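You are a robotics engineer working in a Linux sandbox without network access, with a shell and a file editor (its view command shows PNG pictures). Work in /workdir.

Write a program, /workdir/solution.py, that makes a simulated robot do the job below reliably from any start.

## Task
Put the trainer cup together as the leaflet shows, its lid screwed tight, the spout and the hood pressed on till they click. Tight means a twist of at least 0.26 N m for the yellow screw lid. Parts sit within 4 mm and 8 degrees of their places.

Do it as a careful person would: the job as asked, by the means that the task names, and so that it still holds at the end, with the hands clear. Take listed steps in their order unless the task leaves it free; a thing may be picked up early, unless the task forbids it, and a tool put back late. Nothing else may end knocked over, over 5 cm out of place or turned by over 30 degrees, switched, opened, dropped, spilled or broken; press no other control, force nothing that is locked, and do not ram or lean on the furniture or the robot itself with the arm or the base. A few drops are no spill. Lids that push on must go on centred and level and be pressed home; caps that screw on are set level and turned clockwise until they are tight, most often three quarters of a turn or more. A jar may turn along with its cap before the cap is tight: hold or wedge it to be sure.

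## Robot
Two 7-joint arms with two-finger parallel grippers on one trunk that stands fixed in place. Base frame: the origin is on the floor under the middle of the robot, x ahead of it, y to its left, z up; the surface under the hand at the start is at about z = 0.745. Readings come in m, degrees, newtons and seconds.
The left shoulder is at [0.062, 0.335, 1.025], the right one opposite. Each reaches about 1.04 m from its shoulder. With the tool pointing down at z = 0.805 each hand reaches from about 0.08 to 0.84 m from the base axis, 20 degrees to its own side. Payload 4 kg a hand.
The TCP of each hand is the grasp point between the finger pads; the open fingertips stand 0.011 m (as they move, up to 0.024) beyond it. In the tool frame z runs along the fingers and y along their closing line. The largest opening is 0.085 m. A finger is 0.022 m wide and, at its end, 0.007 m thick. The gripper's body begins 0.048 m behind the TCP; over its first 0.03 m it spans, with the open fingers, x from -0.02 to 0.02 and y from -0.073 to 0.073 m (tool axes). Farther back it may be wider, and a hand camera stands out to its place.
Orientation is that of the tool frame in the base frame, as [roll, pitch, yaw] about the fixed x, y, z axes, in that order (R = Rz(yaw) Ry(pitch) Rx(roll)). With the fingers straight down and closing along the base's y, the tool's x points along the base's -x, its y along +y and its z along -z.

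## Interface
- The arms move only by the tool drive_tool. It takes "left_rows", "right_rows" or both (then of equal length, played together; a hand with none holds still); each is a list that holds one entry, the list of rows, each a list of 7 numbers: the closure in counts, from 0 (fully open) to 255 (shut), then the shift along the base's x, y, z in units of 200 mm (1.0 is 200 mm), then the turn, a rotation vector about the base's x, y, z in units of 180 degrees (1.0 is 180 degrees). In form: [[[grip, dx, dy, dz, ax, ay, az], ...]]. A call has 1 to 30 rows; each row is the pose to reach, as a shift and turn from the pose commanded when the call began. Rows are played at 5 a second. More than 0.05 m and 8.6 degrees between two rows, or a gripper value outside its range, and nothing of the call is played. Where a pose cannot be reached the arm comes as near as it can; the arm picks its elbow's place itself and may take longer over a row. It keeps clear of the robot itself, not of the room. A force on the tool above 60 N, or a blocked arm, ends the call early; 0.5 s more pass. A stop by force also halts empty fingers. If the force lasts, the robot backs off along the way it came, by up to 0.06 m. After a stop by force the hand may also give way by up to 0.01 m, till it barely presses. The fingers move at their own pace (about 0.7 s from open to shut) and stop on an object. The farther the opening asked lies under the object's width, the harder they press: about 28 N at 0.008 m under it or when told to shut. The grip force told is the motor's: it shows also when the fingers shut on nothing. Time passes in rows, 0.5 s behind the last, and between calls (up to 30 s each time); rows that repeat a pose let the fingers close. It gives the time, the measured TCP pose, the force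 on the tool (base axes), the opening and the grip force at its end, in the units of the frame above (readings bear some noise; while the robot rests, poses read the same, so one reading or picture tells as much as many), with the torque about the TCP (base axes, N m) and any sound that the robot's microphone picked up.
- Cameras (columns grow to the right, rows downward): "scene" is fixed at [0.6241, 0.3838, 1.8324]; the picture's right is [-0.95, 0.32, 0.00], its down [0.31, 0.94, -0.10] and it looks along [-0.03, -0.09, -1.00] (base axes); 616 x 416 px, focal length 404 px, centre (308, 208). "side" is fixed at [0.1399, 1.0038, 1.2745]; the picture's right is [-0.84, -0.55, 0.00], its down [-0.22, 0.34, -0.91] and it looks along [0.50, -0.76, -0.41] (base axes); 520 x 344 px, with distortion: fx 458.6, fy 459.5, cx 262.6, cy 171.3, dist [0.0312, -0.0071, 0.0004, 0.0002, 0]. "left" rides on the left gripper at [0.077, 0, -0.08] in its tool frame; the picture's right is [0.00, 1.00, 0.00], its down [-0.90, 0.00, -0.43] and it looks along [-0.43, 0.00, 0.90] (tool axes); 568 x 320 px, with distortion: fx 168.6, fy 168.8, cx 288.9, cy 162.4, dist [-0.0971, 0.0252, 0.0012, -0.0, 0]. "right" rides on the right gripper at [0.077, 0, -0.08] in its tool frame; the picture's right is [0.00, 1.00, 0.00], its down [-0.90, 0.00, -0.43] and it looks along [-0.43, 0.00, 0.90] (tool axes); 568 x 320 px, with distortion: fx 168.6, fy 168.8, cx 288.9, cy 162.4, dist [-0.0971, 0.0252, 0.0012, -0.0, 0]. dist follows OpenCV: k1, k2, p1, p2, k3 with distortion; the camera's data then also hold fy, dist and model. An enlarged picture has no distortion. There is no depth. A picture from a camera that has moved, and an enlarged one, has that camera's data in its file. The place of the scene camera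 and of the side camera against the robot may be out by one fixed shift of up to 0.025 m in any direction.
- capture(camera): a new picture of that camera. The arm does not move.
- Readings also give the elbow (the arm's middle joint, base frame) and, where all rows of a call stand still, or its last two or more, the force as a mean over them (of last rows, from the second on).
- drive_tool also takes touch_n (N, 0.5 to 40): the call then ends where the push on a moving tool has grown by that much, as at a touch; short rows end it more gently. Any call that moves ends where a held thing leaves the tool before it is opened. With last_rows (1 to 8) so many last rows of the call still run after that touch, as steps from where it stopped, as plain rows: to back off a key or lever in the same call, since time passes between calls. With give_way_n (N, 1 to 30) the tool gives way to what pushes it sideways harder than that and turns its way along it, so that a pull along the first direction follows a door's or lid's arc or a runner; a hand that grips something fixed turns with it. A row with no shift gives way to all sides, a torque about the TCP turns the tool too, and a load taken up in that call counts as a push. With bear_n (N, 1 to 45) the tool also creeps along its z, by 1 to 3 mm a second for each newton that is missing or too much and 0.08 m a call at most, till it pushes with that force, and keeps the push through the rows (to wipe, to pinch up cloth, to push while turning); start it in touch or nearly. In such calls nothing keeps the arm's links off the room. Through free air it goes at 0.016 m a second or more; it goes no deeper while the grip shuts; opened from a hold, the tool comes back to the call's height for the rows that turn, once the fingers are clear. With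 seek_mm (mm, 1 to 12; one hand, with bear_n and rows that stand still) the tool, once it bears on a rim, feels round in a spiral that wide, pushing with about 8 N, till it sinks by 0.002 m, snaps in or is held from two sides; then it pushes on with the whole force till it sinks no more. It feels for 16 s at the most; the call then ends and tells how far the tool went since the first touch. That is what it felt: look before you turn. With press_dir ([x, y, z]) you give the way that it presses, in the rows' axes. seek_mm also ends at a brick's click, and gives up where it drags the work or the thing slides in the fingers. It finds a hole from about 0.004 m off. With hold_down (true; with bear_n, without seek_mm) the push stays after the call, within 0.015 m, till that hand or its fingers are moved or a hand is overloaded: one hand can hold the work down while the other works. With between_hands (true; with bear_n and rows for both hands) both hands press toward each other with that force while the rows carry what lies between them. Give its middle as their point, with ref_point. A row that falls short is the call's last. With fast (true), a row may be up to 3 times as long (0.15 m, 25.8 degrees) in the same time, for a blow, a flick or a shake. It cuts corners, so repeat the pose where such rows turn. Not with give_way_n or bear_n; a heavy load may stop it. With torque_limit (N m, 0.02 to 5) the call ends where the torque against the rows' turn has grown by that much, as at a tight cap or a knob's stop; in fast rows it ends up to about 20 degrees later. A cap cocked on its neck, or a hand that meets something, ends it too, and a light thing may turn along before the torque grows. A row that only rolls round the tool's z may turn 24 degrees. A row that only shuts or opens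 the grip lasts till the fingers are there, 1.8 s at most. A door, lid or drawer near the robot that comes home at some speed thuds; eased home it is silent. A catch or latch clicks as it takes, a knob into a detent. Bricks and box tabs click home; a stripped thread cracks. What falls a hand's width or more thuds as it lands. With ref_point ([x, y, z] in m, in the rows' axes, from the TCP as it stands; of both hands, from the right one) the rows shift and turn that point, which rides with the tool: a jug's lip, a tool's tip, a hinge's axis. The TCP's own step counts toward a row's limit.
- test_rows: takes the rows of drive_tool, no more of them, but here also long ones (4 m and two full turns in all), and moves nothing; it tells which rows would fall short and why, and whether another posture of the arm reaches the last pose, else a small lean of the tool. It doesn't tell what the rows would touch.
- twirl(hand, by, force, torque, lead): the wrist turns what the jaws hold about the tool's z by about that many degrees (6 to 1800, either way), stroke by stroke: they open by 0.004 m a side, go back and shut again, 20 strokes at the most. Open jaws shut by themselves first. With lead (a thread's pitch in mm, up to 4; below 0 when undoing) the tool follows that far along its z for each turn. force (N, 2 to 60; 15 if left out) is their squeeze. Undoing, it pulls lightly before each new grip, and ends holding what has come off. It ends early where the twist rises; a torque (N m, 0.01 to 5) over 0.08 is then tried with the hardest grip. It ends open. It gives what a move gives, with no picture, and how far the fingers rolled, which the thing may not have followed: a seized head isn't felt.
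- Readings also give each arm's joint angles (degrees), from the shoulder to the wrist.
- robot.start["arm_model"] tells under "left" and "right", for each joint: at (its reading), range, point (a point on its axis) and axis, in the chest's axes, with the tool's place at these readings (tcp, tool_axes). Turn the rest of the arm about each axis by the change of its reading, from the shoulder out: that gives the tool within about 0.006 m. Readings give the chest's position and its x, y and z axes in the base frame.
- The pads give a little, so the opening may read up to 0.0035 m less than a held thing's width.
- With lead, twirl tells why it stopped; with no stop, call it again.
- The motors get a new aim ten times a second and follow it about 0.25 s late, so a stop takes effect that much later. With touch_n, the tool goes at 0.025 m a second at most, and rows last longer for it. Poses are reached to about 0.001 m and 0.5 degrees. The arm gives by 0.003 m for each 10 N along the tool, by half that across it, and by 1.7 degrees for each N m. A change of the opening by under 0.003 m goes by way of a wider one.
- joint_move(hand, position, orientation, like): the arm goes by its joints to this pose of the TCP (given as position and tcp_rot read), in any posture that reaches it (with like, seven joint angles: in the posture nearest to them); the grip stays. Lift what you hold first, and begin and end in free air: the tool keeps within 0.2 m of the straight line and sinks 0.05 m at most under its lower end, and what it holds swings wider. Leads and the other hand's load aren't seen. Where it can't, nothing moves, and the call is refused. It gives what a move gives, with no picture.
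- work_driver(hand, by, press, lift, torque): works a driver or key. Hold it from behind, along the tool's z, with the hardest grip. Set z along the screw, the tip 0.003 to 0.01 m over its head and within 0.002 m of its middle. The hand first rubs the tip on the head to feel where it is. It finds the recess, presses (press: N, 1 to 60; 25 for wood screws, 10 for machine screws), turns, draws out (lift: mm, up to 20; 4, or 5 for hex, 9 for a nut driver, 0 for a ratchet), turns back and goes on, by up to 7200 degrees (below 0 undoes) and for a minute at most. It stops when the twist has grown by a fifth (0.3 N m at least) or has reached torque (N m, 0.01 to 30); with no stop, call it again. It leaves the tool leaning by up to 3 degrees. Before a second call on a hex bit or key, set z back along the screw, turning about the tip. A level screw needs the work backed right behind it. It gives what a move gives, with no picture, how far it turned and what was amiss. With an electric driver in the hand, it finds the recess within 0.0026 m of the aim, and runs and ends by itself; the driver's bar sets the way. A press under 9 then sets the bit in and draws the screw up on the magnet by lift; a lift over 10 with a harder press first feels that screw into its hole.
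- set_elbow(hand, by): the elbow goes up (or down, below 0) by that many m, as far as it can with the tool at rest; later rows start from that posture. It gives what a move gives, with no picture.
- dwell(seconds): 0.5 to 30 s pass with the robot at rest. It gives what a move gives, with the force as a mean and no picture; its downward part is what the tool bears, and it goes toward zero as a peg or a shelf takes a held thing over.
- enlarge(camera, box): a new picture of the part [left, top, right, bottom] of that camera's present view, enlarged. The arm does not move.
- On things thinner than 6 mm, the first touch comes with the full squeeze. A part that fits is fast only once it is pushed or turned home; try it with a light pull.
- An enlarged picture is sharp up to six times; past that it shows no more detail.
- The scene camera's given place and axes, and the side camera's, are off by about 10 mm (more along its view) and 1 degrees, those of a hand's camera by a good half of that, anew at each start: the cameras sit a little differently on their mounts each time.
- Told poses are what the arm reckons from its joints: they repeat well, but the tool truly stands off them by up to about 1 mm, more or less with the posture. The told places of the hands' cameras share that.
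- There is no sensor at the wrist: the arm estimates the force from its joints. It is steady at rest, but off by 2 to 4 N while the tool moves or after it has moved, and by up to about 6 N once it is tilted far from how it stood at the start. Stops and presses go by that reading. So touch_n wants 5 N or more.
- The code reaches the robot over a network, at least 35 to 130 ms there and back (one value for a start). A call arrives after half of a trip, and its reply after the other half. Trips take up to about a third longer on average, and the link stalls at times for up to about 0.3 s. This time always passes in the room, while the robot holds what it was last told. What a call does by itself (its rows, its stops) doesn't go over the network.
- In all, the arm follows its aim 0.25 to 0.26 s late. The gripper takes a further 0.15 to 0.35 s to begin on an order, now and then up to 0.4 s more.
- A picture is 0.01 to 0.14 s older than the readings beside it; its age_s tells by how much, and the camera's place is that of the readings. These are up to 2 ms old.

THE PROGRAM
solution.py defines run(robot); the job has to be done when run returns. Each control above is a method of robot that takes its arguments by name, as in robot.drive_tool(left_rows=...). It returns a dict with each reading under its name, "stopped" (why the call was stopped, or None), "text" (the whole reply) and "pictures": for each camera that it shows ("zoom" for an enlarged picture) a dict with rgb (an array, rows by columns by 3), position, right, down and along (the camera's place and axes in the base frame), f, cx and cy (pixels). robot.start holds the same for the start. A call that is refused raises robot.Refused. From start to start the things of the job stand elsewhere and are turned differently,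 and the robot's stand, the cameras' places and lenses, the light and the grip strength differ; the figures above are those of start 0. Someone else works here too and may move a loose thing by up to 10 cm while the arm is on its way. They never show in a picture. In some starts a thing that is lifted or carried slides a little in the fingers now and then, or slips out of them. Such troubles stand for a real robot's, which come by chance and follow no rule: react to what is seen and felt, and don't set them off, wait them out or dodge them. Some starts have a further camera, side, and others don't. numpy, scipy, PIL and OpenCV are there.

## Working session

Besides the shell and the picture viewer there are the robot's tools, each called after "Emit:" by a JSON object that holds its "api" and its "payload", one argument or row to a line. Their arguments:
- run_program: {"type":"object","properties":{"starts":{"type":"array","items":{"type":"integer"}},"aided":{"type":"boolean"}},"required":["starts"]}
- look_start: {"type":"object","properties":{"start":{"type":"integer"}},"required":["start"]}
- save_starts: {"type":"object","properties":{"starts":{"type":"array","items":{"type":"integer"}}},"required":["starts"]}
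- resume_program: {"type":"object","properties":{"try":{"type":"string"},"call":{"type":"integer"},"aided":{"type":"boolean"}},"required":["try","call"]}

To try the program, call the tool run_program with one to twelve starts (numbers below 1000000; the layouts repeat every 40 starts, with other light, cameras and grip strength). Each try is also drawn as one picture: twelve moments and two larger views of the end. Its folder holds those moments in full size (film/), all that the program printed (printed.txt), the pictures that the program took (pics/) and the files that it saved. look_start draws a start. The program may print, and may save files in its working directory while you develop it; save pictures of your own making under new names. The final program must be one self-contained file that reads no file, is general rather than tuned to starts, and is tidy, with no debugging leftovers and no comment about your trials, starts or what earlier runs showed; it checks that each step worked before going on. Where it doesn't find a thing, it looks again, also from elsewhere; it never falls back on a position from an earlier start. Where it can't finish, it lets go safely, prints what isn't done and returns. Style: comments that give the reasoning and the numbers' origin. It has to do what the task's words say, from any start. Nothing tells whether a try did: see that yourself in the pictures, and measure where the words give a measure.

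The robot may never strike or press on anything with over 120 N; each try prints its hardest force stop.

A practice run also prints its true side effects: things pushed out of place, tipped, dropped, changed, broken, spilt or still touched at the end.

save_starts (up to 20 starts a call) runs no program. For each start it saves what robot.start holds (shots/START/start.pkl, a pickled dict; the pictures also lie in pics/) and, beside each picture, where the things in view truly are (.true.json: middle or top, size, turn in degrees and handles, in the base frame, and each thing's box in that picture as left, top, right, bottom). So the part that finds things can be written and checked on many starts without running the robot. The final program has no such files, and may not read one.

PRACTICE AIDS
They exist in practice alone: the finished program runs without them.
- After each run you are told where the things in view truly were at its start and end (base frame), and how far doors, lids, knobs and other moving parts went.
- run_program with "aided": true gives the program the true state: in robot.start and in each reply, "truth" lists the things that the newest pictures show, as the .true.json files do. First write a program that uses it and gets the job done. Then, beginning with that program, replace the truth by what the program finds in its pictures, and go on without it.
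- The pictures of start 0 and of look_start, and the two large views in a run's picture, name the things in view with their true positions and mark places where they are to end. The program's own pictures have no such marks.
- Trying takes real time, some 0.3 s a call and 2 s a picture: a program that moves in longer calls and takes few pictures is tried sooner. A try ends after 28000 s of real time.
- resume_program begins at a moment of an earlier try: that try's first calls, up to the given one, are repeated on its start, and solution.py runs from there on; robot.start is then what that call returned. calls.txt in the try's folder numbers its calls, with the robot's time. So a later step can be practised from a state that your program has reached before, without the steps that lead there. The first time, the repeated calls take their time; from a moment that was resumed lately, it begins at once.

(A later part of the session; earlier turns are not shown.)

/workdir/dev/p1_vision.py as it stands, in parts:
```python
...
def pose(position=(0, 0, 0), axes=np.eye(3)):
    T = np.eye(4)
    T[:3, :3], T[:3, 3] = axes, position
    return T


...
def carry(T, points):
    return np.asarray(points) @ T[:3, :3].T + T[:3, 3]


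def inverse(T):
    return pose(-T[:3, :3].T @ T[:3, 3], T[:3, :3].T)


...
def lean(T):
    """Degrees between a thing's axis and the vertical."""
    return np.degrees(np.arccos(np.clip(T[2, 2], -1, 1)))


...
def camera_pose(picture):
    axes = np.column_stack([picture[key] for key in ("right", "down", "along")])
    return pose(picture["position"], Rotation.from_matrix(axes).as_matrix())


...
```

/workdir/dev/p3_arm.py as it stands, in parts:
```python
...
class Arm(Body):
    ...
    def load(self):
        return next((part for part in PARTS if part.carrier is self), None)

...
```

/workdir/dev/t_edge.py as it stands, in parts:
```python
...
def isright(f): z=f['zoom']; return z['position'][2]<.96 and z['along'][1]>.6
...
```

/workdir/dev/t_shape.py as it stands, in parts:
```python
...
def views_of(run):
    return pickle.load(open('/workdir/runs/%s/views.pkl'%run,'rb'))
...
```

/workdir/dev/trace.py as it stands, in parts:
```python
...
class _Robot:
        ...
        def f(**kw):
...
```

View /workdir/runs/026_start83/fits/054.jpg

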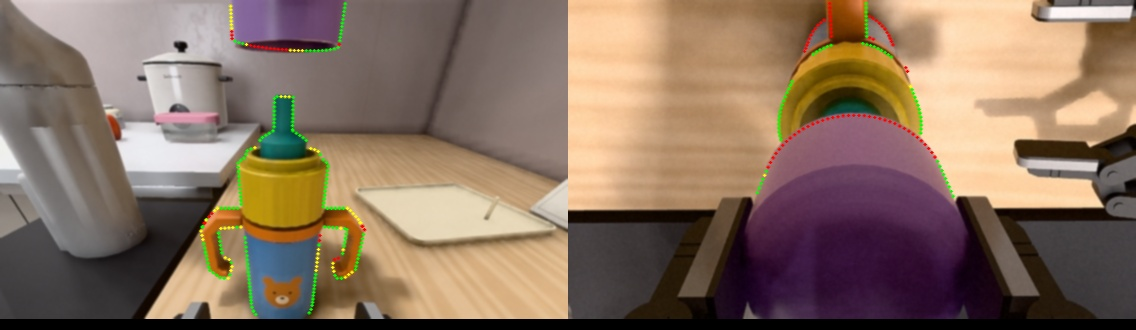

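View /workdir/runs/026_start81/fits/048.jpg

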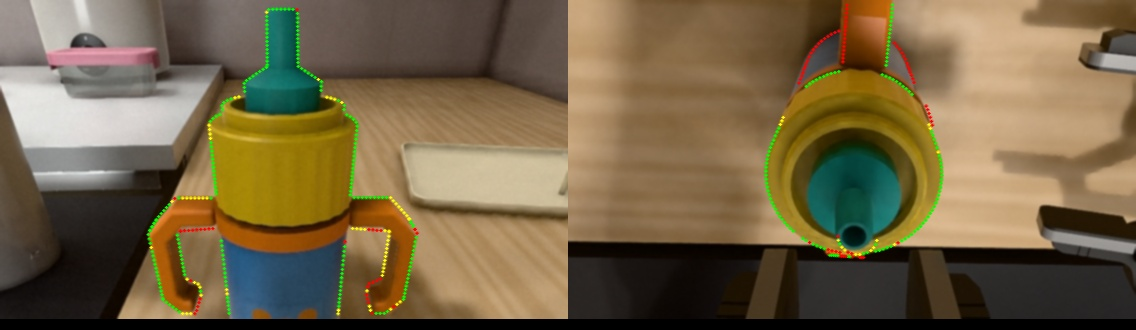

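```bash
cd /workdir && grep -v "cam \[" runs/026_start89/trace.txt | cut -c1-230 | awk '/> join fruit/{p=1} p' | head -110
```

```text
 106.2 #65   > join fruit basket
 106.2 #65    > pick fruit basket
 106.2 #65     > plan_grip fruit basket
 106.2 #65     < plan_grip [605. 411. 824.] b8 t0
 109.6 #66     . drive l 12  [604.7 411.8 913.9] o62.4 g0 F [-0.3 -0.1  0. ] q [-3 39 11 76 -7 66  5]  
 109.6 #67     locate fruit basket True [604.3 410.1 747.9] lean 0 err[ 1.3  0.1 -0.6] tilt 0.0/0
 109.6 #67     locate seal ring True [595.4 172.9 746.8] lean 7 err[-0.9 -4.8  1.8] tilt 6.8/0
 109.6 #68     FIT 17 ba0.95
 109.6 #68           fruit basket [605.2 410.5 749.8] lean 0.5 err[1.9 0.4 1.3] tilt 0.5/0 
 109.6 #68     > plan_grip fruit basket
 109.6 #68     < plan_grip [605. 410. 825.] b8 t0
 110.9 #69     . drive l 3  [603.5 408.4 842.1] o62.4 g0 F [0.4 0.4 0.6] q [-3 43  9 82 -8 55  7]  
 112.7 #70     . drive l 6 {'touch_n': 6} [603.7 408.4 824.6] o62.4 g0 F [-0.6 -0.3  0.5] q [-3 45  9 83 -8 52  7]  
 112.7 #70     > close_on fruit basket
 112.7 #71      FIT 18 ba0.97
 112.7 #71            fruit basket [604.3 410.5 750.2] lean 0.4 err[1.1 0.4 1.7] tilt 0.4/0 
 114.8 #72      . drive l 2  [603.8 408.5 824.9] o47.2 g43 F [-1.1  0.   1. ] q [-3 45  9 83 -8 53  7]  
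 115.8 #73      . drive l 2  [603.4 408.8 844.4] o47.2 g42 F [-0.4  0.7 -1.6] q [-3 43  9 82 -8 55  6]  
 115.8 #73     < close_on True
 115.8 #73    > offer fruit basket [0. 0. 0.]
 119.3 #74     . drive l 15  [382.3 210.3 948.5] o46.8 g42 F [ 0.7  1.3 -1.2] q [ 23  11   4 113  -2  55 -18]  
 119.3 #76     FIT 19 ba0.86 ba1.00 cu0.82 cu0.12 ri0.66 ri0.69
 119.3 #76           fruit basket [383.3 211.1 876.6] lean 0.4 err[1.2 1.3 1.1] tilt 0.4/1 held [-0.5  0.1 14. ] [-0.2  0.4]
 119.3 #76           cup [383.4 212.2 745. ] lean 0.0 err[1.4 0.2 0. ] tilt 0.0/0 yaw -1.6/-1.0 
 121.0 #77     . drive l 4  [382.9 211.8 933.3] o46.8 g42 F [-0.8 -0.3  0.9] q [ 23  13   4 115  -2  52 -17]  
 121.0 #79     FIT 20 ba0.87 ba0.80 cu0.73 cu0.15 ri0.64 ri0.56
 121.0 #79           fruit basket [383.3 211.9 861.8] lean 0.6 err[1.3 0.3 1.3] tilt 0.6/1 held [-0.5  0.2 13.8] [ 0.1 -0.1]
 121.0 #79           cup [383.3 212.1 745. ] lean 0.0 err[1.3 0.1 0. ] tilt 0.0/0 yaw -1.6/-1.0 
 122.5 #80     . drive l 3  [383.5 210.9 932.6] o46.8 g41 F [-1.   0.4  0.6] q [ 24  13   4 115  -1  52 -19]  
 125.8 #81     . drive l 14 {'touch_n': 6} [383.4 211.  874.3] o46.8 g40 F [-0.2  1.1  1.4] q [ 23  19   4 120  -2  41 -18] stopped in row 14 (left hand): the force on the tool changed by as much as was asked; the  
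 125.8 #81    < offer np.False_
 125.8 #81    > offer fruit basket [0.  1.2 0. ]
 127.8 #82     . drive l 7  [383.6 211.6 944.9] o46.8 g40 F [ 0.3  1.1 -0.2] q [ 23  12   4 113  -1  55 -19]  
 127.8 #84     FIT 21 ba0.98 ba0.99 cu0.83 cu0.18 ri0.68 ri0.63
 127.8 #84           fruit basket [384.5 212.9 877.6] lean 0.3 err[1.4 0.7 1.1] tilt 0.3/0 held [-0.5  0.3  9.6] [-0.2  0.1]
 127.8 #84           cup [383.3 212.1 745. ] lean 0.0 err[1.3 0.1 0. ] tilt 0.0/0 yaw -1.6/-1.0 
 129.4 #85     . drive l 4  [382.9 212.9 927.7] o46.8 g41 F [0.2 0.8 0.6] q [ 23  13   4 115  -1  51 -18]  
 129.4 #87     FIT 22 ba0.89 ba0.74 cu0.78 cu0.16 ri0.66 ri0.54
 129.4 #87           fruit basket [383.4 213.5 860.7] lean 0.3 err[1.5 0.7 1.2] tilt 0.3/0 held [-0.7  0.3  9.5] [ 0.1 -0.5]
 129.4 #87           cup [383.4 212.2 745. ] lean 0.0 err[1.4 0.2 0. ] tilt 0.0/0 yaw -1.6/-1.0 
 130.9 #88     . drive l 3  [382.1 212.  928.9] o46.8 g41 F [-0.3  0.1 -0.9] q [ 23  13   4 115  -1  52 -19]  
 134.2 #89     . drive l 14 {'touch_n': 6} [382.1 212.3 874.6] o46.8 g41 F [-1.5  0.5  1.7] q [ 23  19   4 120  -2  41 -18] stopped in row 14 (left hand): the force on the tool changed by as much as was asked; the  
 134.2 #89    < offer np.False_
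 134.2 #89    > offer fruit basket [ 0.  -1.2  0. ]
 136.1 #90     . drive l 7  [384.4 212.2 940.4] o46.8 g41 F [-0.6  0.8 -0.3] q [ 23  13   4 114   0  54 -19]  
 136.1 #92     FIT 23 ba0.95 ba0.95 cu0.83 cu0.18 ri0.62 ri0.61
 136.1 #92           fruit basket [385.  213.7 873.1] lean 0.5 err[2.1 0.4 0.6] tilt 0.5/1 held [-0.6  0.5  9.6] [ 0.  -0.1]
 136.1 #92           cup [383.2 212.2 745. ] lean 0.0 err[1.2 0.2 0. ] tilt 0.0/0 yaw -1.6/-1.0 
 137.8 #93     . drive l 4  [382.5 210.5 928.3] o46.8 g41 F [0.  0.2 0.8] q [ 23  13   4 115  -1  51 -19]  
 137.8 #95     FIT 24 ba0.90 ba0.71 cu0.77 cu0.09 ri0.57 ri0.73
 137.8 #95           fruit basket [383.2 211.  861.2] lean 0.2 err[1.1 0.1 0.7] tilt 0.2/0 held [-0.4  0.4  9.6] [ 0.1 -0.4]
 137.8 #95           cup [383.  211.9 745. ] lean 0.0 err[ 1.  -0.1  0. ] tilt 0.0/0 yaw -1.6/-1.0 
 139.2 #96     . drive l 3  [382.6 210.2 927.9] o46.8 g40 F [-0.3  0.   0.9] q [ 24  14   4 115  -1  52 -20]  
 142.4 #97     . drive l 14 {'touch_n': 6} [382.5 210.  874.7] o46.8 g40 F [-0.8  1.1  1.3] q [ 23  19   3 120  -1  41 -19] stopped in row 13 (left hand): the force on the tool changed by as much as was asked; the  
 142.4 #97    < offer np.False_
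 142.4 #97    > offer fruit basket [0.  2.4 0. ]
 144.4 #98     . drive l 7  [383.1 212.1 940.4] o46.8 g40 F [-0.2  0.5 -0.4] q [ 23  12   4 114   0  54 -19]  
 144.4 #100    FIT 25 ba0.96 ba0.99 cu0.82 cu0.09 ri0.59 ri0.73
 144.4 #100          fruit basket [383.9 213.3 873.2] lean 0.4 err[1.9 1.1 0.7] tilt 0.4/1 held [-0.3  0.4  9.5] [-0.  -0.1]
 144.4 #100          cup [383.  212.1 745. ] lean 0.0 err[1.  0.1 0. ] tilt 0.0/0 yaw -1.6/-1.0 
 146.0 #101    . drive l 4  [382.7 213.4 928.5] o46.8 g41 F [0.4 0.6 1.3] q [ 22  13   3 115  -1  51 -18]  
 146.0 #103    FIT 26 ba0.91 ba0.80 cu0.79 cu0.09 ri0.58 ri0.62
 146.0 #103          fruit basket [383.3 213.6 861.3] lean 0.6 err[1.4 0.9 1.8] tilt 0.6/1 held [-0.4  0.4  9.2] [ 0.2 -0.3]
 146.0 #103          cup [383.2 212.  745. ] lean 0.0 err[ 1.2 -0.   0. ] tilt 0.0/0 yaw -1.6/-1.0 
 147.5 #104    . drive l 3  [382.  214.2 928.4] o46.8 g41 F [-0.5  0.2  0.9] q [ 23  13   3 116  -1  51 -19]  
 150.7 #105    . drive l 14 {'touch_n': 6} [382.  213.8 874.9] o46.8 g41 F [0.1 1.  1.5] q [ 23  19   3 121  -1  40 -19] stopped in row 13 (left hand): the force on the tool changed by as much as was asked; the  
 150.7 #105   < offer np.False_
 150.7 #105   > offer fruit basket [ 0.  -2.4  0. ]
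 152.6 #106    . drive l 7  [383.5 212.7 940.3] o46.8 g41 F [0.  0.9 0.2] q [ 23  12   3 114   0  54 -19]  
 152.6 #108    FIT 27 ba0.94 ba0.99 cu0.83 cu0.16 ri0.61 ri0.73
 152.6 #108          fruit basket [384.6 213.8 872.9] lean 0.4 err[1.4 0.6 1.4] tilt 0.4/0 held [-0.4  0.5  9.5] [-0.1 -0.1]
 152.6 #108          cup [383.1 213.3 745. ] lean 0.0 err[1.1 0.3 0. ] tilt 0.0/0 yaw -1.6/-1.0 
 154.3 #109    . drive l 4  [382.3 209.4 928.4] o46.8 g41 F [-0.1  0.6  1.4] q [ 23  14   3 115  -1  52 -19]  
 154.3 #111    FIT 28 ba0.85 ba0.86 cu0.79 cu0.02 ri0.51 ri0.72
 154.3 #111          fruit basket [382.5 210.4 860.6] lean 0.4 err[1.7 0.3 1.1] tilt 0.4/1 held [-0.4  0.5  9.8] [-0.1 -0.2]
 154.3 #111          cup [383. 213. 745.] lean 0.0 err[1. 0. 0.] tilt 0.0/0 yaw -1.6/-1.0 
 155.8 #112    . drive l 3  [382.8 210.1 929. ] o46.8 g41 F [ 0.   1.2 -0.2] q [ 23  14   3 115  -1  52 -19]  
 159.0 #113    . drive l 14 {'touch_n': 6} [383.1 210.4 874.8] o46.8 g41 F [-0.5  0.8  1.3] q [ 22  19   3 120  -2  41 -18] stopped in row 13 (left hand): the force on the tool changed by as much as was asked; the  
 159.0 #113   < offer np.False_
 159.0 #113  !  join Trouble('the fruit basket does not go on')
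 159.0 #113  > recover
 160.1 #114   . drive l 3  [382.5 210.2 894.6] o46.8 g40 F [ 0.   0.8 -1.5] q [ 22  17   3 118  -1  45 -19]  
 160.1 #114   > stand fruit basket [604.3 410.5 749.1]
 163.7 #115    . drive l 15  [604.1 410.8 846.9] o46.8 g41 F [-1.6  0.6 -0.2] q [-5 43  6 81 -4 56 12]  
 163.7 #116    FIT 29 ba0.99
 163.7 #116          fruit basket [604.3 411.8 779.6] lean 0.2 err[1.3 0.7 1.1] tilt 0.2/0 held [-0.7  0.5  9.3] [ 0.1 -0.1]
 164.5 #117    . drive l 1  [605.2 411.  832.1] o46.8 g40 F [-0.6  0.   0.6] q [-5 44  6 82 -5 54 12]  
 166.3 #118    . drive l 7 {'touch_n': 6} [604.1 410.8 817.6] o46.8 g41 F [-0.3  0.7  1.7] q [-5 46  6 82 -5 52 12] stopped in row 6 (left hand): the force on the tool changed by as much as was asked; the c 
 167.7 #119    . drive l 2  [604.1 410.8 817.6] o62.0 g0 F [0.  0.6 1.3] q [-5 46  6 82 -5 52 12]  
 167.7 #119   > withdraw
 168.8 #120    . drive l 3  [604.3 410.7 837.3] o62.0 g0 F [-0.3  0.  -1.1] q [-5 44  6 81 -4 55 12]  
 170.4 #121    . drive l 5  [ 604.3  410.9 1040.3] o61.6 g0 F [-0.2  1.1 -1.5] q [-5 34  6 60 -3 86 11]  
 172.3 #122    . joint l 0  [ 480.2  399.6 1040.8] o62.0 g0 F [1.3 1.3 0.2] q [-9 16  1 88  0 75  0]  
 174.7 #123   . drive l 9  [ 458.1  243.7 1043.6] o62.0 g0 F [-0.4  2.  -0.4] q [  8   9  -7  97   3  66 -16]  
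 174.7 #125   locate cup False [383. 213. 745.] lean 0 err[1. 1. 0.] tilt 0.0/0 yaw -1.6/-1.0
 174.7 #125  > join fruit basket
 174.7 #125   > pick fruit basket
 174.7 #125    > plan_grip fruit basket
 174.7 #125    < plan_grip [603. 410. 825.] b8 t0
 178.0 #126    . drive l 13  [602.8 410.8 913.6] o62.0 g0 F [-1.   1.1 -0.3] q [-9 39 -1 76  0 66  0]  
 178.0 #127    locate fruit basket True [604.5 411.6 747.6] lean 0 err[ 1.5  0.6 -0.9] tilt 0.0/0
 178.0 #127    locate seal ring True [595.9 172.8 746.9] lean 7 err[-0.6 -4.8  1.9] tilt 7.1/0
 178.0 #128    FIT 30 ba0.90
 178.0 #128          fruit basket [604.7 411.9 749.9] lean 0.2 err[1.6 0.8 1.4] tilt 0.2/0 
 178.0 #128    > plan_grip fruit basket
 178.0 #128    < plan_grip [604. 412. 825.] b8 t0
 179.4 #129    . drive l 3  [604.1 410.2 842.2] o62.0 g0 F [0.1 0.9 1.2] q [-9 44  0 81  1 56  0]  
 181.2 #130    . drive l 6 {'touch_n': 6} [604.4 410.6 825.2] o61.6 g0 F [0.  0.9 1.6] q [-9 45  0 82  1 53  0]  
 181.2 #130    > close_on fruit basket
 181.2 #131     FIT 31 ba0.91
```

```bash
cd /workdir && grep -v "cam \[" runs/026_start90/trace.txt | cut -c1-260 | awk '/> join hood/{p=1} p' | head -60; grep -l "held thing\|left the tool" runs/*/trace.txt
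```

```text
 376.7 #240  > join hood
 376.7 #240   > pick hood
 376.7 #240    > plan_grip hood
 376.7 #240    < plan_grip [686. 304. 780.] b-3 t0
 382.1 #241    . drive l 17  [686.1 304.8 869.7] o68.5 g0 F [-1.  -0.4 -1.1] q [ 0 52 -6 58  5 70 -2]  
 382.1 #242    locate hood True [685.1 304.5 745. ] lean 0 err[0.1 0.5 0. ] tilt 0.0/0
 382.1 #243    FIT 48 ho0.86
 382.1 #243          hood [685.5 304.8 744.4] lean 0.1 err[ 0.5  0.8 -0.6] tilt 0.1/0 
 382.1 #243    > plan_grip hood
 382.1 #243    < plan_grip [685. 305. 781.] b-3 t0
 383.5 #244    . drive l 3  [686.1 303.5 819.3] o68.5 g0 F [-0.6 -2.1 -0.6] q [ 0 55 -6 61  5 64 -3]  
 386.0 #245    . drive l 10 {'touch_n': 6} [686.1 303.3 780.1] o68.5 g0 F [-0.1 -0.7 -1.7] q [ 0 58 -6 63  6 59 -3]  
 386.0 #245    > close_on hood
 386.0 #246     FIT 49 ho0.74
 386.0 #246           hood [684.8 305.1 744.8] lean 0.1 err[-0.3  1.1 -0.2] tilt 0.1/0 
 387.7 #247     . drive l 2  [686.1 303.3 780.4] o53.6 g22 F [ 0.1 -0.8 -1.4] q [ 0 58 -6 63  6 59 -3]  
 388.7 #248     . drive l 2  [686.5 303.3 801.1] o53.6 g22 F [ 0.  -1.9 -2.2] q [ 0 56 -6 62  5 62 -3]  
 388.7 #248    < close_on True
 388.7 #248   > offer hood [0. 0. 0.]
 390.8 #249    . drive l 20  [488.5 257.3 814.5] o44.3 g0 F [ 1.4 -0.3 -1.9] q [  6  35  -5 107   5  38 -13] stopped in row 8 (left hand): the held thing left the tool; the commanded pose is now the  
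 390.8 #249   !  offer Trouble('the left hand was stopped in row 8 (left hand): the held thing left the tool; the commanded pose is now the measured one')
 390.8 #249  !  join Trouble('the left hand was stopped in row 8 (left hand): the held thing left the tool; the commanded pose is now the measured one')
 390.8 #249  > recover
 390.8 #249   > withdraw
 391.9 #250    . drive l 3  [488.6 258.2 833.9] o44.3 g0 F [ 0.6  0.9 -3. ] q [  6  33  -5 106   5  41 -12]  
 393.5 #251    . drive l 5  [ 488.1  257.9 1039.2] o44.3 g0 F [ 0.3 -0.7 -2.4] q [  5  18  -6  86   2  76 -10]  
 395.6 #252    . joint l 0  [ 480.   400.1 1039.9] o44.3 g0 F [-0.5 -0.6 -0.5] q [-10  17   0  88   0  76   0]  
 398.4 #253   . drive l 11  [ 349.6  242.1 1044.6] o44.3 g0 F [ 0.  -1.7  0.6] q [  6  -5 -13 112   2  65 -19]  
 398.4 #255   locate cup False [275.1 212.  745. ] lean 0 err[0.1 0.  0. ] tilt 0.0/0 yaw -3.1/-4.0
 398.4 #255  > join hood
 398.4 #255   > pick hood
 398.4 #255    > plan_grip hood
 398.4 #255    < plan_grip [487. 257. 781.] b-10 t0
 402.0 #256    . drive l 12  [487.4 257.1 870.6] o68.5 g0 F [-0.4 -1.1 -1.3] q [  3  29  -9 104   6  47  -5]  
 402.0 #257    locate cup False [275.1 212.  745. ] lean 0 err[0.1 0.  0. ] tilt 0.0/0 yaw -3.1/-4.0
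 402.0 #257    locate hood True [634.7 277.7 745. ] lean 0 err[0.7 0.6 0. ] tilt 0.0/0
 402.0 #257    > plan_grip hood
 402.0 #257    < plan_grip [635. 278. 781.] b-5 t0
 404.3 #258    . drive l 8  [634.9 276.2 870.9] o68.5 g0 F [ 1.4 -1.2 -0.7] q [ 2 46 -6 71  5 64 -4]  
 404.3 #259    locate hood True [633.1 277.7 745. ] lean 0 err[-0.9  0.6  0. ] tilt 0.0/0
 404.3 #260    FIT 50 ho0.88
 404.3 #260          hood [633.6 277.8 744.4] lean 0.1 err[-0.4  0.7 -0.6] tilt 0.1/0 
 404.3 #260    > plan_grip hood
 404.3 #260    < plan_grip [634. 278. 781.] b-5 t0
 406.4 #261    . drive l 3  [634.9 276.6 819.7] o68.5 g0 F [ 0.8 -0.9 -1.8] q [ 2 49 -6 75  6 56 -4]  
 409.0 #262    . drive l 10 {'touch_n': 6} [634.3 277.1 781.4] o68.5 g0 F [ 0.1 -1.1 -2.4] q [ 2 52 -6 77  6 52 -4]  
 409.0 #262    > close_on hood
 409.0 #263     FIT 51 ho0.81
 409.0 #263           hood [633.  277.6 744.8] lean 0.1 err[-1.   0.6 -0.2] tilt 0.1/0 
 410.0 #264     . drive l 2 {'touch_n': 6} [633.6 276.9 780.6] o68.5 g0 F [ 0.2 -1.4 -2.1] q [ 2 52 -6 77  6 51 -4]  
 411.4 #265     . drive l 2  [633.4 276.2 780.7] o53.1 g21 F [ 0.4 -1.3 -0.9] q [ 2 52 -6 77  6 51 -4]  
 412.5 #266     . drive l 2  [634.1 276.5 800. ] o53.1 g21 F [ 1.5 -2.2 -0.5] q [ 2 50 -6 76  6 54 -4]  
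 412.5 #266    < close_on True
 412.5 #266   > offer hood [0. 0. 0.]
 416.9 #267    . drive l 19  [277.2 211.1 963.5] o53.1 g21 F [ 0.  -0.9 -0.4] q [ 17  -2 -12 125   0  56 -28]  
 416.9 #269    FIT 52 ho0.98 ho0.23 cu0.95 cu0.00 ri0.77 ri0.44 ba0.00 ba0.00 ri0.00 ri0.00 li1.00 li0.96 sp0.75 sp0.00
 416.9 #269          hood [277.8 211.9 929.1] lean 0.2 err[0.7 0.9 1.1] tilt 0.2/0 held [ 1.1  0.2 15.7] [ 0.4 -0.2]
 416.9 #269          cup [275.  212.6 745. ] lean 0.0 err[-0.   0.6  0. ] tilt 0.0/0 yaw -3.1/-4.0 
 418.8 #270    . drive l 4  [274.2 211.1 950.7] o53.1 g21 F [ 0.2 -0.9 -0.3] q [ 17  -1 -12 127   0  54 -29]  
 418.8 #272    FIT 53 ho0.99 ho0.23 cu0.93 cu0.00 ri0.77 ri0.47 ba0.00 ba0.00 ri0.00 ri0.00 li0.95 li0.96 sp0.76 sp0.00
runs/026_start90/trace.txt
```

```bash
cd /workdir && for r in 83 87; do cut -c1-230 runs/026_start$r/trace.txt | awk '/> stand cup/{p=1} p' | head -34; done
```

```text
  44.2 #22    > stand cup [280. 210. 745.]
  46.9 #23     . drive l 10  [283.1 210.  888.8] o48.4 g30 F [ 1.3  1.  -0.5] q [ 22   8  -7 133   2  39 -30]  
  46.9 #24     FIT 4 cu0.81
  46.9 #24           cup [254.4 208.  783. ] lean 19.1 err[-10.   -1.6   8.1] tilt 19.1/0 yaw 14.7/-89.0 held [ 3.5  0.8 15.8] [18.9 -0.2]
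  48.6 #25     . drive l 3  [275.9 210.3 875.4] o48.4 g31 F [1.1 0.9 0.4] q [ 22   4 -19 145  28  24 -66]  ['left hand out of reach, approached as far as the arm can: row 3 (row 3: joint 4 at its end (1 is at the shoulder); short 
  50.2 #26     . drive l 7 {'touch_n': 6} [271.7 213.5 864.5] o48.4 g31 F [ 1.2  0.8 -0.7] q [ -9  12 -56 145  46  28 -86] stopped in row 3 (left hand): the force on the tool changed by as much as was asked; the c 
  51.8 #27     . drive l 2  [271.7 213.5 865.4] o62.4 g0 F [1.3 0.  0. ] q [-10  12 -56 145  46  28 -86]  
  56.0 #28    . drive l 18  [267.8 214.5 898.8] o62.4 g0 F [1.1 1.1 1.5] q [-35  41 -97 133  47  63  10]  
  60.8 #30    . drive l 20  [267.8 214.  898.8] o62.4 g0 F [1.4 1.4 1. ] q [-23  10 -58 133  13  42 -92]  
  63.0 #31    . drive l 8  [267.9 214.6 898.7] o62.4 g0 F [3.8 0.2 1.6] q [ -18    8  -51  134   10   42 -120]  
  63.0 #32    FIT 5 cu0.01
  63.0 #32          cup [264.5 214.2 745. ] lean 0.0 err[-35.5   0.2   0. ] tilt 0.0/0 yaw 14.3/-88.0 
  63.0 #32   !  place_cup Trouble('the cup is not where it was put')
  63.0 #32   > recover
  63.0 #32    > withdraw
  64.3 #33     . drive l 3  [267.5 214.7 918.7] o62.4 g0 F [ 0.5 -1.3  1.4] q [ -21    4  -52  131    5   46 -114]  
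  65.5 #34     . drive l 3  [ 267.5  214.1 1040.1] o62.4 g0 F [1.5 0.4 0.8] q [-27 -12 -44 115  -9  74 -94]  
  71.1 #35     . joint l 0  [ 479.8  399.5 1039.7] o62.4 g0 F [ 0.9 -0.1  0.1] q [-10  17  -1  88   0  76   0]  
  73.9 #36    . drive l 11  [ 338.8  245.1 1043.9] o62.4 g0 F [ 1.2  0.6 -0.7] q [  4  -7 -14 113   1  65 -18]  
  73.9 #38    locate cup True [299.  212.2 745. ] lean 0 err[-1.  -1.8  0. ] tilt 0.0/0 yaw -0.0/-88.0
  73.9 #38   > place_cup
  78.8 #39    . drive l 20  [298.8 212.9 898.3] o62.4 g0 F [0.9 0.7 2.3] q [ 15   8 -12 130   2  42  72]  
  83.5 #41    . drive l 20  [299.2 213.  898.1] o62.4 g0 F [-0.7  1.2  0.6] q [ 31   8   6 131  -1  42 -73]  
  85.7 #42    . drive l 8  [299.4 212.5 898.2] o62.4 g0 F [ 1.1  0.  -0.1] q [  35    8   10  130   -2   42 -104]  
  85.7 #43    FIT 6 cu0.71
  85.7 #43          cup [300.2 213.6 748.5] lean 0.1 err[ 0.3 -0.4  3.5] tilt 0.1/0 yaw 14.3/-88.0 
  85.7 #43    FIT 7 ri0.83 ri0.73 ri0.43 ri0.46 ri0.84 ri0.69 ba0.39 ba0.94 ba0.78 ba0.89 ba0.60 ri0.80 ri0.86 ri0.93 ri0.84 ri0.90 li0.66 li0.77 li0.74 li0.89 sp0.33 sp1.00 sp0.94 sp1.00 ho1.00 ho0.90 ho0.83 ho0.93 ho0.90 ho0.97 
  85.7 #43         cam [-2.2  5.7  3.5] [ 3.5 -0.7  1.6]
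  85.7 #43          handle ring [462.6 343.1 743.5] lean 1.2 err[-0.9 -1.2 -1.5] tilt 1.2/0 yaw 134.3/134.0 
  85.7 #43          fruit basket [553.  498.4 748.7] lean 0.0 err[-0.9 -0.6  0.2] tilt 0.0/0 
  85.7 #43          seal ring [ 648.1 -115.5  746.1] lean 7.3 err[-1.  -3.2  1. ] tilt 7.3/0 
  85.7 #43          screw lid [ 544.7 -128.4  743.9] lean 0.0 err[-1.3 -2.4 -1.1] tilt 0.0/0 
  85.7 #43          spout [413.8  86.4 743.5] lean 0.1 err[-1.1 -1.7 -1.5] tilt 0.1/0 
  85.7 #43          hood [625.8  76.4 748. ] lean 0.3 err[-0.3 -1.5 -1. ] tilt 0.3/0 
  45.6 #23    > stand cup [380. 210. 745.]
  48.9 #24     . drive l 13  [380.3 212.2 888.7] o48.1 g37 F [ 0.4 -0.1 -1. ] q [ 19  17  -2 119   1  43 -22]  
  48.9 #25     FIT 4 cu0.56
  48.9 #25           cup [368.8 212.1 779.5] lean 8.7 err[-1.1 -0.5  3.9] tilt 8.7/0 yaw 5.3/140.0 held [ 2.6 -0.8 15.3] [8.7 0.3]
  50.0 #26     . drive l 2  [375.3 211.3 870.2] o48.1 g37 F [ 0.3  0.  -0.4] q [ 24  15   0 129   7  28 -29]  
  51.4 #27     . drive l 7 {'touch_n': 6} [375.4 211.5 861.3] o48.1 g36 F [-0.1 -0.4  0.9] q [ 24  16   0 130   7  26 -30] stopped in row 4 (left hand): the force on the tool changed by as much as was asked; the c 
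  52.8 #28     . drive l 2  [375.4 211.5 861.3] o61.9 g0 F [ 0.  -0.4  0.5] q [ 24  16   0 130   7  26 -30]  
  57.0 #29    . drive l 18  [379.4 212.  897.8] o61.9 g0 F [0.4 0.9 0. ] q [  1  18 -24 118  10  46  69]  
  61.7 #31    . drive l 20  [379.6 211.4 898.3] o61.9 g0 F [-0.2  0.8 -0.1] q [ 27  16   9 119  -3  45 -65]  
  63.9 #32    . drive l 8  [379.4 211.7 898.6] o61.9 g0 F [0.3 0.4 0.5] q [ 32  16  15 119  -6  46 -94]  
  63.9 #33    FIT 5 cu0.09
  63.9 #33          cup [385.8 211.5 743.9] lean 0.0 err[-9.2  3.5 -1.1] tilt 0.0/0 yaw 5.3/139.0 
  63.9 #33   !  place_cup Trouble('the cup is not where it was put')
  63.9 #33   > recover
  63.9 #33    > withdraw
  65.1 #34     . drive l 3  [379.9 211.6 918.3] o61.9 g0 F [ 0.3  1.5 -1.4] q [ 33  14  16 117  -5  50 -94]  
  66.3 #35     . drive l 3  [ 379.3  211.9 1039.4] o61.9 g0 F [ 0.9  1.6 -0.7] q [ 34   5  16 102  -2  73 -98]  
  72.0 #36     . joint l 0  [ 479.6  399.9 1039.8] o61.9 g0 F [ 0.7 -0.4  0.4] q [-9 17  1 88  0 76  0]  
  74.6 #37    . drive l 10  [ 460.2  240.6 1045. ] o61.9 g0 F [-1.1  0.5  0. ] q [  7  10  -8  97   4  66 -16]  
  74.6 #39    locate cup True [396.5 206.8 745. ] lean 0 err[ 1.5 -1.3  0. ] tilt 0.0/0 yaw 0.0/139.0
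  74.6 #39   > place_cup
  79.2 #40    . drive l 19  [396.1 206.8 898.7] o61.9 g0 F [-0.8 -0.3 -0.1] q [  3  20 -22 115  10  47  70]  
  83.8 #42    . drive l 20  [395.9 206.4 898.1] o61.9 g0 F [1.  0.3 0.3] q [ 29  18  12 116  -5  46 -63]  
  86.0 #43    . drive l 8  [397.1 207.3 898.5] o61.9 g0 F [-0.5  0.4 -0.1] q [ 35  19  19 116  -8  47 -91]  
  86.0 #44    FIT 6 cu0.71
  86.0 #44          cup [395.5 210.7 747.1] lean 0.1 err[0.4 2.7 2.1] tilt 0.1/0 yaw 5.3/139.0 
  86.0 #44    FIT 7 ri0.52 ri0.66 ri0.79 ri0.88 ri0.87 ba0.50 ba0.88 ba0.95 ba0.94 ba1.00 ba0.95 ri0.00 ri0.36 ri0.82 ri0.78 ri0.82 ri0.80 li0.92 li0.69 li0.83 li0.84 li0.90 li0.97 li0.73 li0.97 sp0.27 sp0.93 sp0.90 sp1.00 sp1.00 
  86.0 #44         cam [0.7 8.1 2.5] [-1.7 -0.8 -6.2]
  86.0 #44          handle ring [508.8 478.9 744.4] lean 0.6 err[-0.4  0.2 -0.6] tilt 0.6/0 yaw 74.4/74.0 
  86.0 #44          fruit basket [613.2 439.7 749.2] lean 0.1 err[ 0.2 -0.3  0.7] tilt 0.1/0 
  86.0 #44          seal ring [ 604.3 -103.   747.7] lean 12.0 err[ 0.6 -1.2 -0.4] tilt 12.0/11 
  86.0 #44          screw lid [609.3 161.5 745.7] lean 0.1 err[ 0.3 -0.5  0.7] tilt 0.1/0 
  86.0 #44          spout [605.5  63.3 747.2] lean 0.1 err[ 0.4 -0.7 -1.8] tilt 0.1/0 
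  86.0 #44          hood [710.9 164.5 744.5] lean 0.3 err[ 0.8 -0.5 -0.5] tilt 0.3/0 
```

```bash
cd /workdir && python3 -c "
import cv2,numpy as np
ims=[cv2.imread(f'runs/026_start{s}/fits/{k:03d}.jpg') for s,k in ((83,3),(83,4),(87,3),(87,4))]
cv2.imwrite('/tmp/a.png',np.vstack([np.hstack(ims[:2]),np.hstack(ims[2:])]))
"; for r in 83 87; do cut -c1-230 runs/026_start$r/trace.txt | awk '/> stand cup/{exit} /> pick cup/{p=1} p' | tail -16; done
```

```text
  37.8 #16     locate spout True [412.6  85.1 745.5] lean 0 err[-2.4 -2.9  0.5] tilt 0.0/0
  37.8 #16     locate hood True [625.9  74.2 749. ] lean 0 err[-0.1 -3.8  0. ] tilt 0.0/0
  37.8 #17     FIT 2 cu0.88
  37.8 #17           cup [511.3 219.  748.7] lean 0.1 err[-0.7 -2.1  3.7] tilt 0.1/0 yaw 0.0/-103.0 
  37.8 #17     > plan_grip cup
  37.8 #17     < plan_grip [511. 219. 862.] b-14 t0
  39.5 #18     . drive l 3  [512.7 218.3 887.1] o62.4 g0 F [ 1.5 -0.3  1. ] q [10 31 -6 96  4 53 -4]  
  41.7 #19     . drive l 8 {'touch_n': 6} [512.7 218.5 862. ] o62.4 g0 F [2.2 1.5 1.1] q [10 33 -6 98  5 49 -4]  
  41.7 #19     > close_on cup
  41.7 #20      FIT 3 cu0.86
  41.7 #20            cup [511.  219.  748.8] lean 0.2 err[-1.  -2.2  3.8] tilt 0.2/0 yaw 0.0/-103.0 
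  43.2 #21      . drive l 2  [512.8 218.5 862.3] o48.4 g31 F [2.  1.6 0.9] q [10 33 -6 98  5 49 -4]  
  44.2 #22      . drive l 2  [512.6 218.5 882.1] o48.4 g30 F [ 1.7  0.9 -1.9] q [10 32 -6 97  4 52 -4]  
  44.2 #22     < close_on True
  44.2 #22    > choose_site
  44.2 #22    < choose_site [280. 210. 745.]
  38.2 #16     locate hood True [712.4 163.3 745. ] lean 0 err[ 2.4 -1.7  0. ] tilt 0.0/0
  38.2 #17     FIT 2 cu0.81
  38.2 #17           cup [709.4 278.1 741.3] lean 0.2 err[ 1.4  0.3 -3.7] tilt 0.2/0 yaw 0.0/135.0 
  38.2 #17     > plan_grip cup
  38.2 #17     < plan_grip [709. 279. 858.] b-5 t0
  39.8 #18     . drive l 3  [709.7 280.7 883.7] o62.3 g0 F [0.4 1.  0.4] q [ 4 55 -1 48  1 77  0]  
  42.0 #19     . drive l 8 {'touch_n': 6} [709.6 280.6 858. ] o62.3 g0 F [ 0.6 -0.5  1.5] q [ 4 56 -1 50  1 73  0]  
  42.0 #19     > close_on cup
  42.0 #20      FIT 3 cu0.77
  42.0 #20            cup [709.9 277.6 745.1] lean 0.2 err[ 2.  -0.3  0.1] tilt 0.2/0 yaw 0.0/135.0 
  43.1 #21      . drive l 2 {'touch_n': 6} [710.2 279.3 858.1] o62.3 g0 F [0.4 0.2 0.7] q [ 4 56 -1 50  1 73  0]  
  44.7 #22      . drive l 2  [710.2 279.3 858.2] o48.1 g37 F [0.3 0.6 0.5] q [ 4 56 -1 50  1 73  0]  
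  45.6 #23      . drive l 2  [710.5 279.2 879.2] o48.1 g36 F [-0.8  0.6 -1.5] q [ 4 56 -1 48  1 76  0]  
  45.6 #23     < close_on True
  45.6 #23    > choose_site
  45.6 #23    < choose_site [380. 210. 745.]
```

View /tmp/a.png

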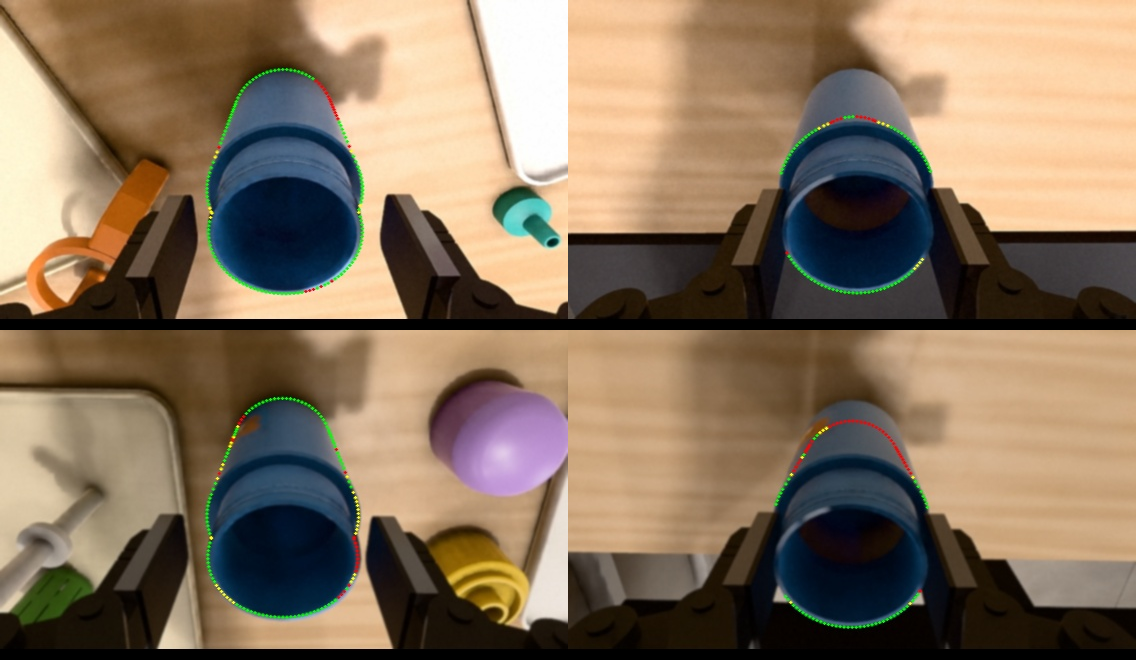

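```bash
cd /workdir && cat dev/t_edge.py dev/t_shape.py | head -120; python3 - <<'E'
import pickle
F=pickle.load(open('runs/026_start89/views.pkl','rb'))
print(len(F)); f=F[30]; print(f.keys()); print({k:v for k,v in f['zoom'].items() if k!='rgb'}); 
for k,v in f['truth'].items(): print(k,v)
E
```

```text
"""errors of the two-camera fit against the truth, over recorded runs"""
import sys; sys.path.insert(0,'/workdir/dev')
from t_straw import *
def setup(S,f,base=None):
    for p in S.PARTS:
        T=f['parts'][p.name].copy(); t=f['truth'].get(N[p.name]); p.carrier=None; p.known=t is not None
        if t is not None:
            p.pose=T; p.pose=S.moved(T,np.array(t['centre'])-p.middle())
def pairs(F): return [(a,b) for a,b in zip(F,F[1:]) if isright(a) and not isright(b) and b['n']==a['n']+1]
def isright(f): z=f['zoom']; return z['position'][2]<.96 and z['along'][1]>.6
def evaluate(runs,change=None,show=None):
    rng=np.random.default_rng(0); E={}; ims=[]
    for run in runs:
        S=load('p1_vision.py','p2_find.py')
        if change: change(S)
        F=views_of(run); cams={}
        for a,b in pairs(F):
            va,vb=mk(S,a,cams),mk(S,b,cams); setup(S,b); c=S.CUP.position()
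            on=[p for p in S.PARTS if p.known and S.distance(p.position(),c)<.02]
            part=max(on,key=S.PARTS.index); true={p:p.middle() for p in on}
            for p in on:
                if p not in(S.CUP,part): p.put(p.place(),S.CUP)
            S.CUP.pose=S.moved(S.CUP.pose,np.r_[rng.normal(0,.001,2),0]); part.pose=S.moved(part.pose,rng.normal(0,.001,3))
            stack=[p for p in on if p is not part and p is not S.STRAW]
            sh=S.fit([(v,p) for p in [part]+stack for v in (va,vb)],{part:S.spread((3,3,3),(2,2,3 if part is S.RING else 0)),S.CUP:S.spread((3,3,0)),**{k:S.spread(.4,.15) for k in cams.values()}})
            E.setdefault(part.name,[]).append(np.r_[(part.middle()-true[part])*1000,(S.CUP.middle()-true[S.CUP])[:2]*1000,sh[:4]])
            if show and (run,b['n']) in show: ims.append(np.hstack([overlay(S,v,[part]+stack) for v in(va,vb)]))
    for k,e in E.items():
        e=np.array(e); rel=e[:,:2]-e[:,3:5]
        print('%-13s n%-3d mean'%(k,len(e)),e[:,:5].mean(0),'sd',e[:,:5].std(0),'relmax',abs(rel).max(0),'shares',e[:,5:].mean(0),e[:,5:7].max(1).min().round(2))
    if ims: cv2.imwrite('/tmp/a.png',np.vstack(ims)[...,::-1])
if __name__=='__main__':
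    runs=['019_start41','020_start41','020_start42','020_start43']
    for sheen in (0,3,6,10):
        print('sheen',sheen); evaluate(runs,lambda S:setattr(S,'SHEEN',sheen*1e-3),[('020_start42',43),('020_start41',88),('020_start43',99)] if sheen==6 else None)
import sys; sys.path.insert(0,'/workdir/dev')
from t_find import *
import cv2
def views_of(run):
    return pickle.load(open('/workdir/runs/%s/views.pkl'%run,'rb'))
def mk(S,f,cams):
    z=f['zoom']; key='r' if z['position'][2]<.96 and z['along'][1]>.6 else 'l'
    if key not in cams: cams[key]=S.Camera()
    c=cams[key]; c.pose=f['mount']; c.cast=f['cast']
    return S.View(z,c,f['fingers'])
def rect(S,v,c,half,z0,z1,scale=6):
    """picture rectified to the plane y=c[1]"""
    x,z=np.meshgrid(np.arange(-half,half,1/scale)*1e-3,np.arange(z1,z0,-1/scale)*1e-3)
    P=np.dstack([x+c[0],np.full_like(x,c[1]),z+c[2]])
    im=np.clip(S.sample(v.rgb,v.project(P)),0,255).astype('u1')
    for h in range(int(np.ceil(z0/2))*2,int(z1),2):
        r=int((z1-h)*scale); cv2.line(im,(0,r),(18 if h%10==0 else 8,r),(255,0,0),1)
        if h%10==0: cv2.putText(im,str(h),(20,r+4),0,.4,(255,0,0))
    return im
if __name__=='__main__':
    S=load('p1_vision.py','p2_find.py'); F=views_of('019_start41'); cams={}; ims=[]
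    for f in F:
        if f['n'] in (100,103,108,111,127):
            v=mk(S,f,cams); t=f['truth']['white inner straw']; c=np.array(t['centre'])-(0,0,.0645)
            ims.append(rect(S,v,c,20,-20,70,7))
    cv2.imwrite('/tmp/a.png',np.hstack(ims)[...,::-1])
116
dict_keys(['n', 'zoom', 'mount', 'cast', 'fingers', 'truth', 'parts'])
{'position': array([0.6813, 0.4228, 0.9949]), 'right': array([ 0.1442, -0.9896, -0.008 ]), 'down': array([-0.8939, -0.1337,  0.4278]), 'along': array([-0.4245, -0.0545, -0.9038]), 'f': 787.4, 'cx': 256.5, 'cy': 226.5, 'age_s': 0.091}
blue trainer cup {'name': 'blue trainer cup', 'centre': [0.382, 0.212, 0.799], 'size': [0.058, 0.058, 0.108], 'yaw': -1.0, 'tilt': 0, 'foot_top_z': [0.745, 0.853], 'n': 68}
orange handle ring {'name': 'orange handle ring', 'centre': [0.382, 0.211, 0.809], 'size': [0.12, 0.06, 0.056], 'yaw': 179.0, 'tilt': 0, 'foot_top_z': [0.781, 0.837], 'n': 68}
green fruit basket {'name': 'green fruit basket', 'centre': [0.603, 0.41, 0.78], 'size': [0.048, 0.048, 0.063], 'yaw': -92.0, 'tilt': 0, 'foot_top_z': [0.749, 0.812], 'n': 68}
white inner straw {'name': 'white inner straw', 'centre': [0.706, 0.4, 0.813], 'size': [0.024, 0.024, 0.129], 'yaw': 90.0, 'tilt': 0, 'foot_top_z': [0.749, 0.878], 'n': 68}
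pink seal ring {'name': 'pink seal ring', 'centre': [0.596, 0.177, 0.751], 'size': [0.048, 0.048, 0.012], 'yaw': 77.0, 'tilt': 0, 'foot_top_z': [0.745, 0.757], 'n': 68}
yellow screw lid {'name': 'yellow screw lid', 'centre': [0.631, -0.005, 0.771], 'size': [0.059, 0.059, 0.044], 'yaw': -129.0, 'tilt': 0, 'foot_top_z': [0.749, 0.793], 'n': 68}
teal spout {'name': 'teal spout', 'centre': [0.518, 0.045, 0.763], 'size': [0.029, 0.028, 0.036], 'yaw': -159.0, 'tilt': 0, 'foot_top_z': [0.745, 0.781], 'n': 68}
purple hood {'name': 'purple hood', 'centre': [0.651, -0.114, 0.768], 'size': [0.054, 0.054, 0.046], 'yaw': -122.0, 'tilt': 0, 'foot_top_z': [0.745, 0.791], 'n': 68}
cream tray {'name': 'cream tray', 'centre': [0.661, 0.445, 0.764], 'size': [0.2, 0.22, 0.039], 'yaw': -90.0, 'tilt': 0, 'foot_top_z': [0.745, 0.784], 'n': 68}
trainer cup leaflet {'name': 'trainer cup leaflet', 'centre': [0.893, 0.212, 0.878], 'size': [0.42, 0.193, 0.265], 'yaw': -88.0, 'tilt': 0, 'foot_top_z': [0.745, 1.01], 'n': 68}
white tray {'name': 'white tray', 'centre': [0.661, 0.015, 0.751], 'size': [0.2, 0.22, 0.012], 'yaw': -90.0, 'tilt': 0, 'foot_top_z': [0.745, 0.757], 'n': 68}
```

```bash
cd /workdir && cat > dev/t_slide.py <<'E'
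"""true place of each held part in the left tool frame, over time"""
import sys,glob,os; sys.path.insert(0,'/workdir/dev')
from t_edge import *
S=load('p1_vision.py','p2_find.py')
M=S.pose((0.077,0,-0.08),np.column_stack([(0,1,0),(-.903,0,-.43),(-.43,0,.903)]))
for run in sys.argv[1:]:
    F=views_of(run); out={}
    for f in F:
        if isright(f): continue
        T=S.camera_pose(f['zoom'])@S.inverse(M)
        for p in S.PARTS:
            t=f['truth'].get(N[p.name])
            if t is None or t['n']!=f['n']: continue
            l=S.carry(S.inverse(T),np.array(t['centre']))*1000
            w=np.linalg.norm(f['fingers'][0].mean(0)-f['fingers'][3].mean(0))*1000-7
            if abs(l[1])<6 and np.linalg.norm(l)<(40+p.height*500) and w<p.width*1000+18:
                out.setdefault(p.name,[]).append((f['n'],w<p.width*1000+3,l,t['tilt'],180-S.lean(T)))
    print(run)
    for k,v in out.items():
        s=''; ref=None; big=False
        for n,held,l,tilt,tt in v:
            if not held: ref=l; continue
            if ref is None: continue
            d=l-ref; 
            if abs(d).max()>2.6 or abs(tilt)>3: big=True
            s+=' #%d(%.0f %.0f t%s/%.0f)'%(n,d[0],d[2],tilt,tt)
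        if big: print('   ',k,s[:170])
E
python3 dev/t_slide.py $(ls runs | grep -E "^02[0136]")
```

```text
020_start41
020_start42
    handle ring  #43(1 -0 t1/0) #46(0 -0 t0/0) #49(0 0 t1/0) #52(1 -0 t0/0) #58(-0 0 t0/0) #61(0 -0 t1/0) #66(1 0 t1/0) #69(1 0 t0/0) #72(1 -0 t1/0) #75(1 -0 t0/0) #80(1 -1 t0/0) #83(1 1
020_start43
020_start44
021_start41
021_start42
    seal ring  #109(-0 -1 t7/0) #112(0 -1 t0/7) #117(-1 -1 t1/7) #122(0 -1 t1/8) #125(0 -1 t1/8) #130(0 -1 t1/8) #135(0 -1 t1/6) #138(-1 -1 t1/6) #141(-1 -1 t1/6) #144(0 -2 t1/6)
021_start43
    fruit basket  #65(-0 -0 t1/0) #116(-8 5 t2/16) #119(-8 5 t2/16)
    seal ring  #100(1 -1 t4/14) #103(1 -0 t2/16) #108(1 -0 t2/14) #111(2 -1 t1/16) #116(2 0 t1/16) #119(1 -0 t1/16)
021_start44
    fruit basket  #81(1 -1 t1/0) #124(-1 4 t1/4)
021_start45
021_start46
    seal ring  #147(-6 1 t69/72)
023_start81
023_start82
023_start83
    cup  #34(-0 4 t0/0)
023_start84
023_start85
    cup  #24(-0 0 t0/0)
023_start86
026_start81
    straw  #97(-0 -0 t0/0) #100(0 0 t0/0) #329(2 -2 t5/6)
    seal ring  #122(-3 0 t1/0) #125(-3 -0 t1/1)
    screw lid  #142(-1 1 t0/0) #145(-1 1 t0/0) #323(-1 42 t0/4) #329(1 41 t5/6)
    spout  #249(-1 -0 t1/0) #252(-0 0 t1/1) #329(3 -2 t5/6)
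026_start82
026_start83
    seal ring  #147(3 -1 t4/17) #150(3 -1 t1/18)
    screw lid  #168(0 -1 t0/0) #171(1 -2 t1/0) #293(10 41 t0/10) #298(6 29 t1/10) #301(7 29 t1/9) #310(5 26 t1/9)
    hood  #276(1 -0 t0/0) #279(1 -1 t18/18) #282(1 -1 t11/10) #285(1 -1 t8/7) #290(-0 -1 t2/7) #293(0 -1 t1/10) #298(-0 -1 t1/10) #301(-0 -1 t1/9) #310(-1 -3 t1/9) #315(10 -11 t43
026_start85
    seal ring  #125(1 -1 t4/1) #128(2 -1 t1/2)
026_start87
026_start88
026_start89
    fruit basket  #76(1 -3 t1/0) #79(0 -3 t1/0) #84(0 -8 t0/0) #87(-0 -8 t0/0) #92(-0 -8 t1/0) #95(1 -8 t0/0) #100(0 -8 t1/0) #103(0 -7 t1/0) #108(0 -7 t0/0) #111(0 -7 t1/0) #116(0 -8 t0/
    seal ring  #179(-1 0 t4/1) #182(-0 1 t1/1)
026_start90
```

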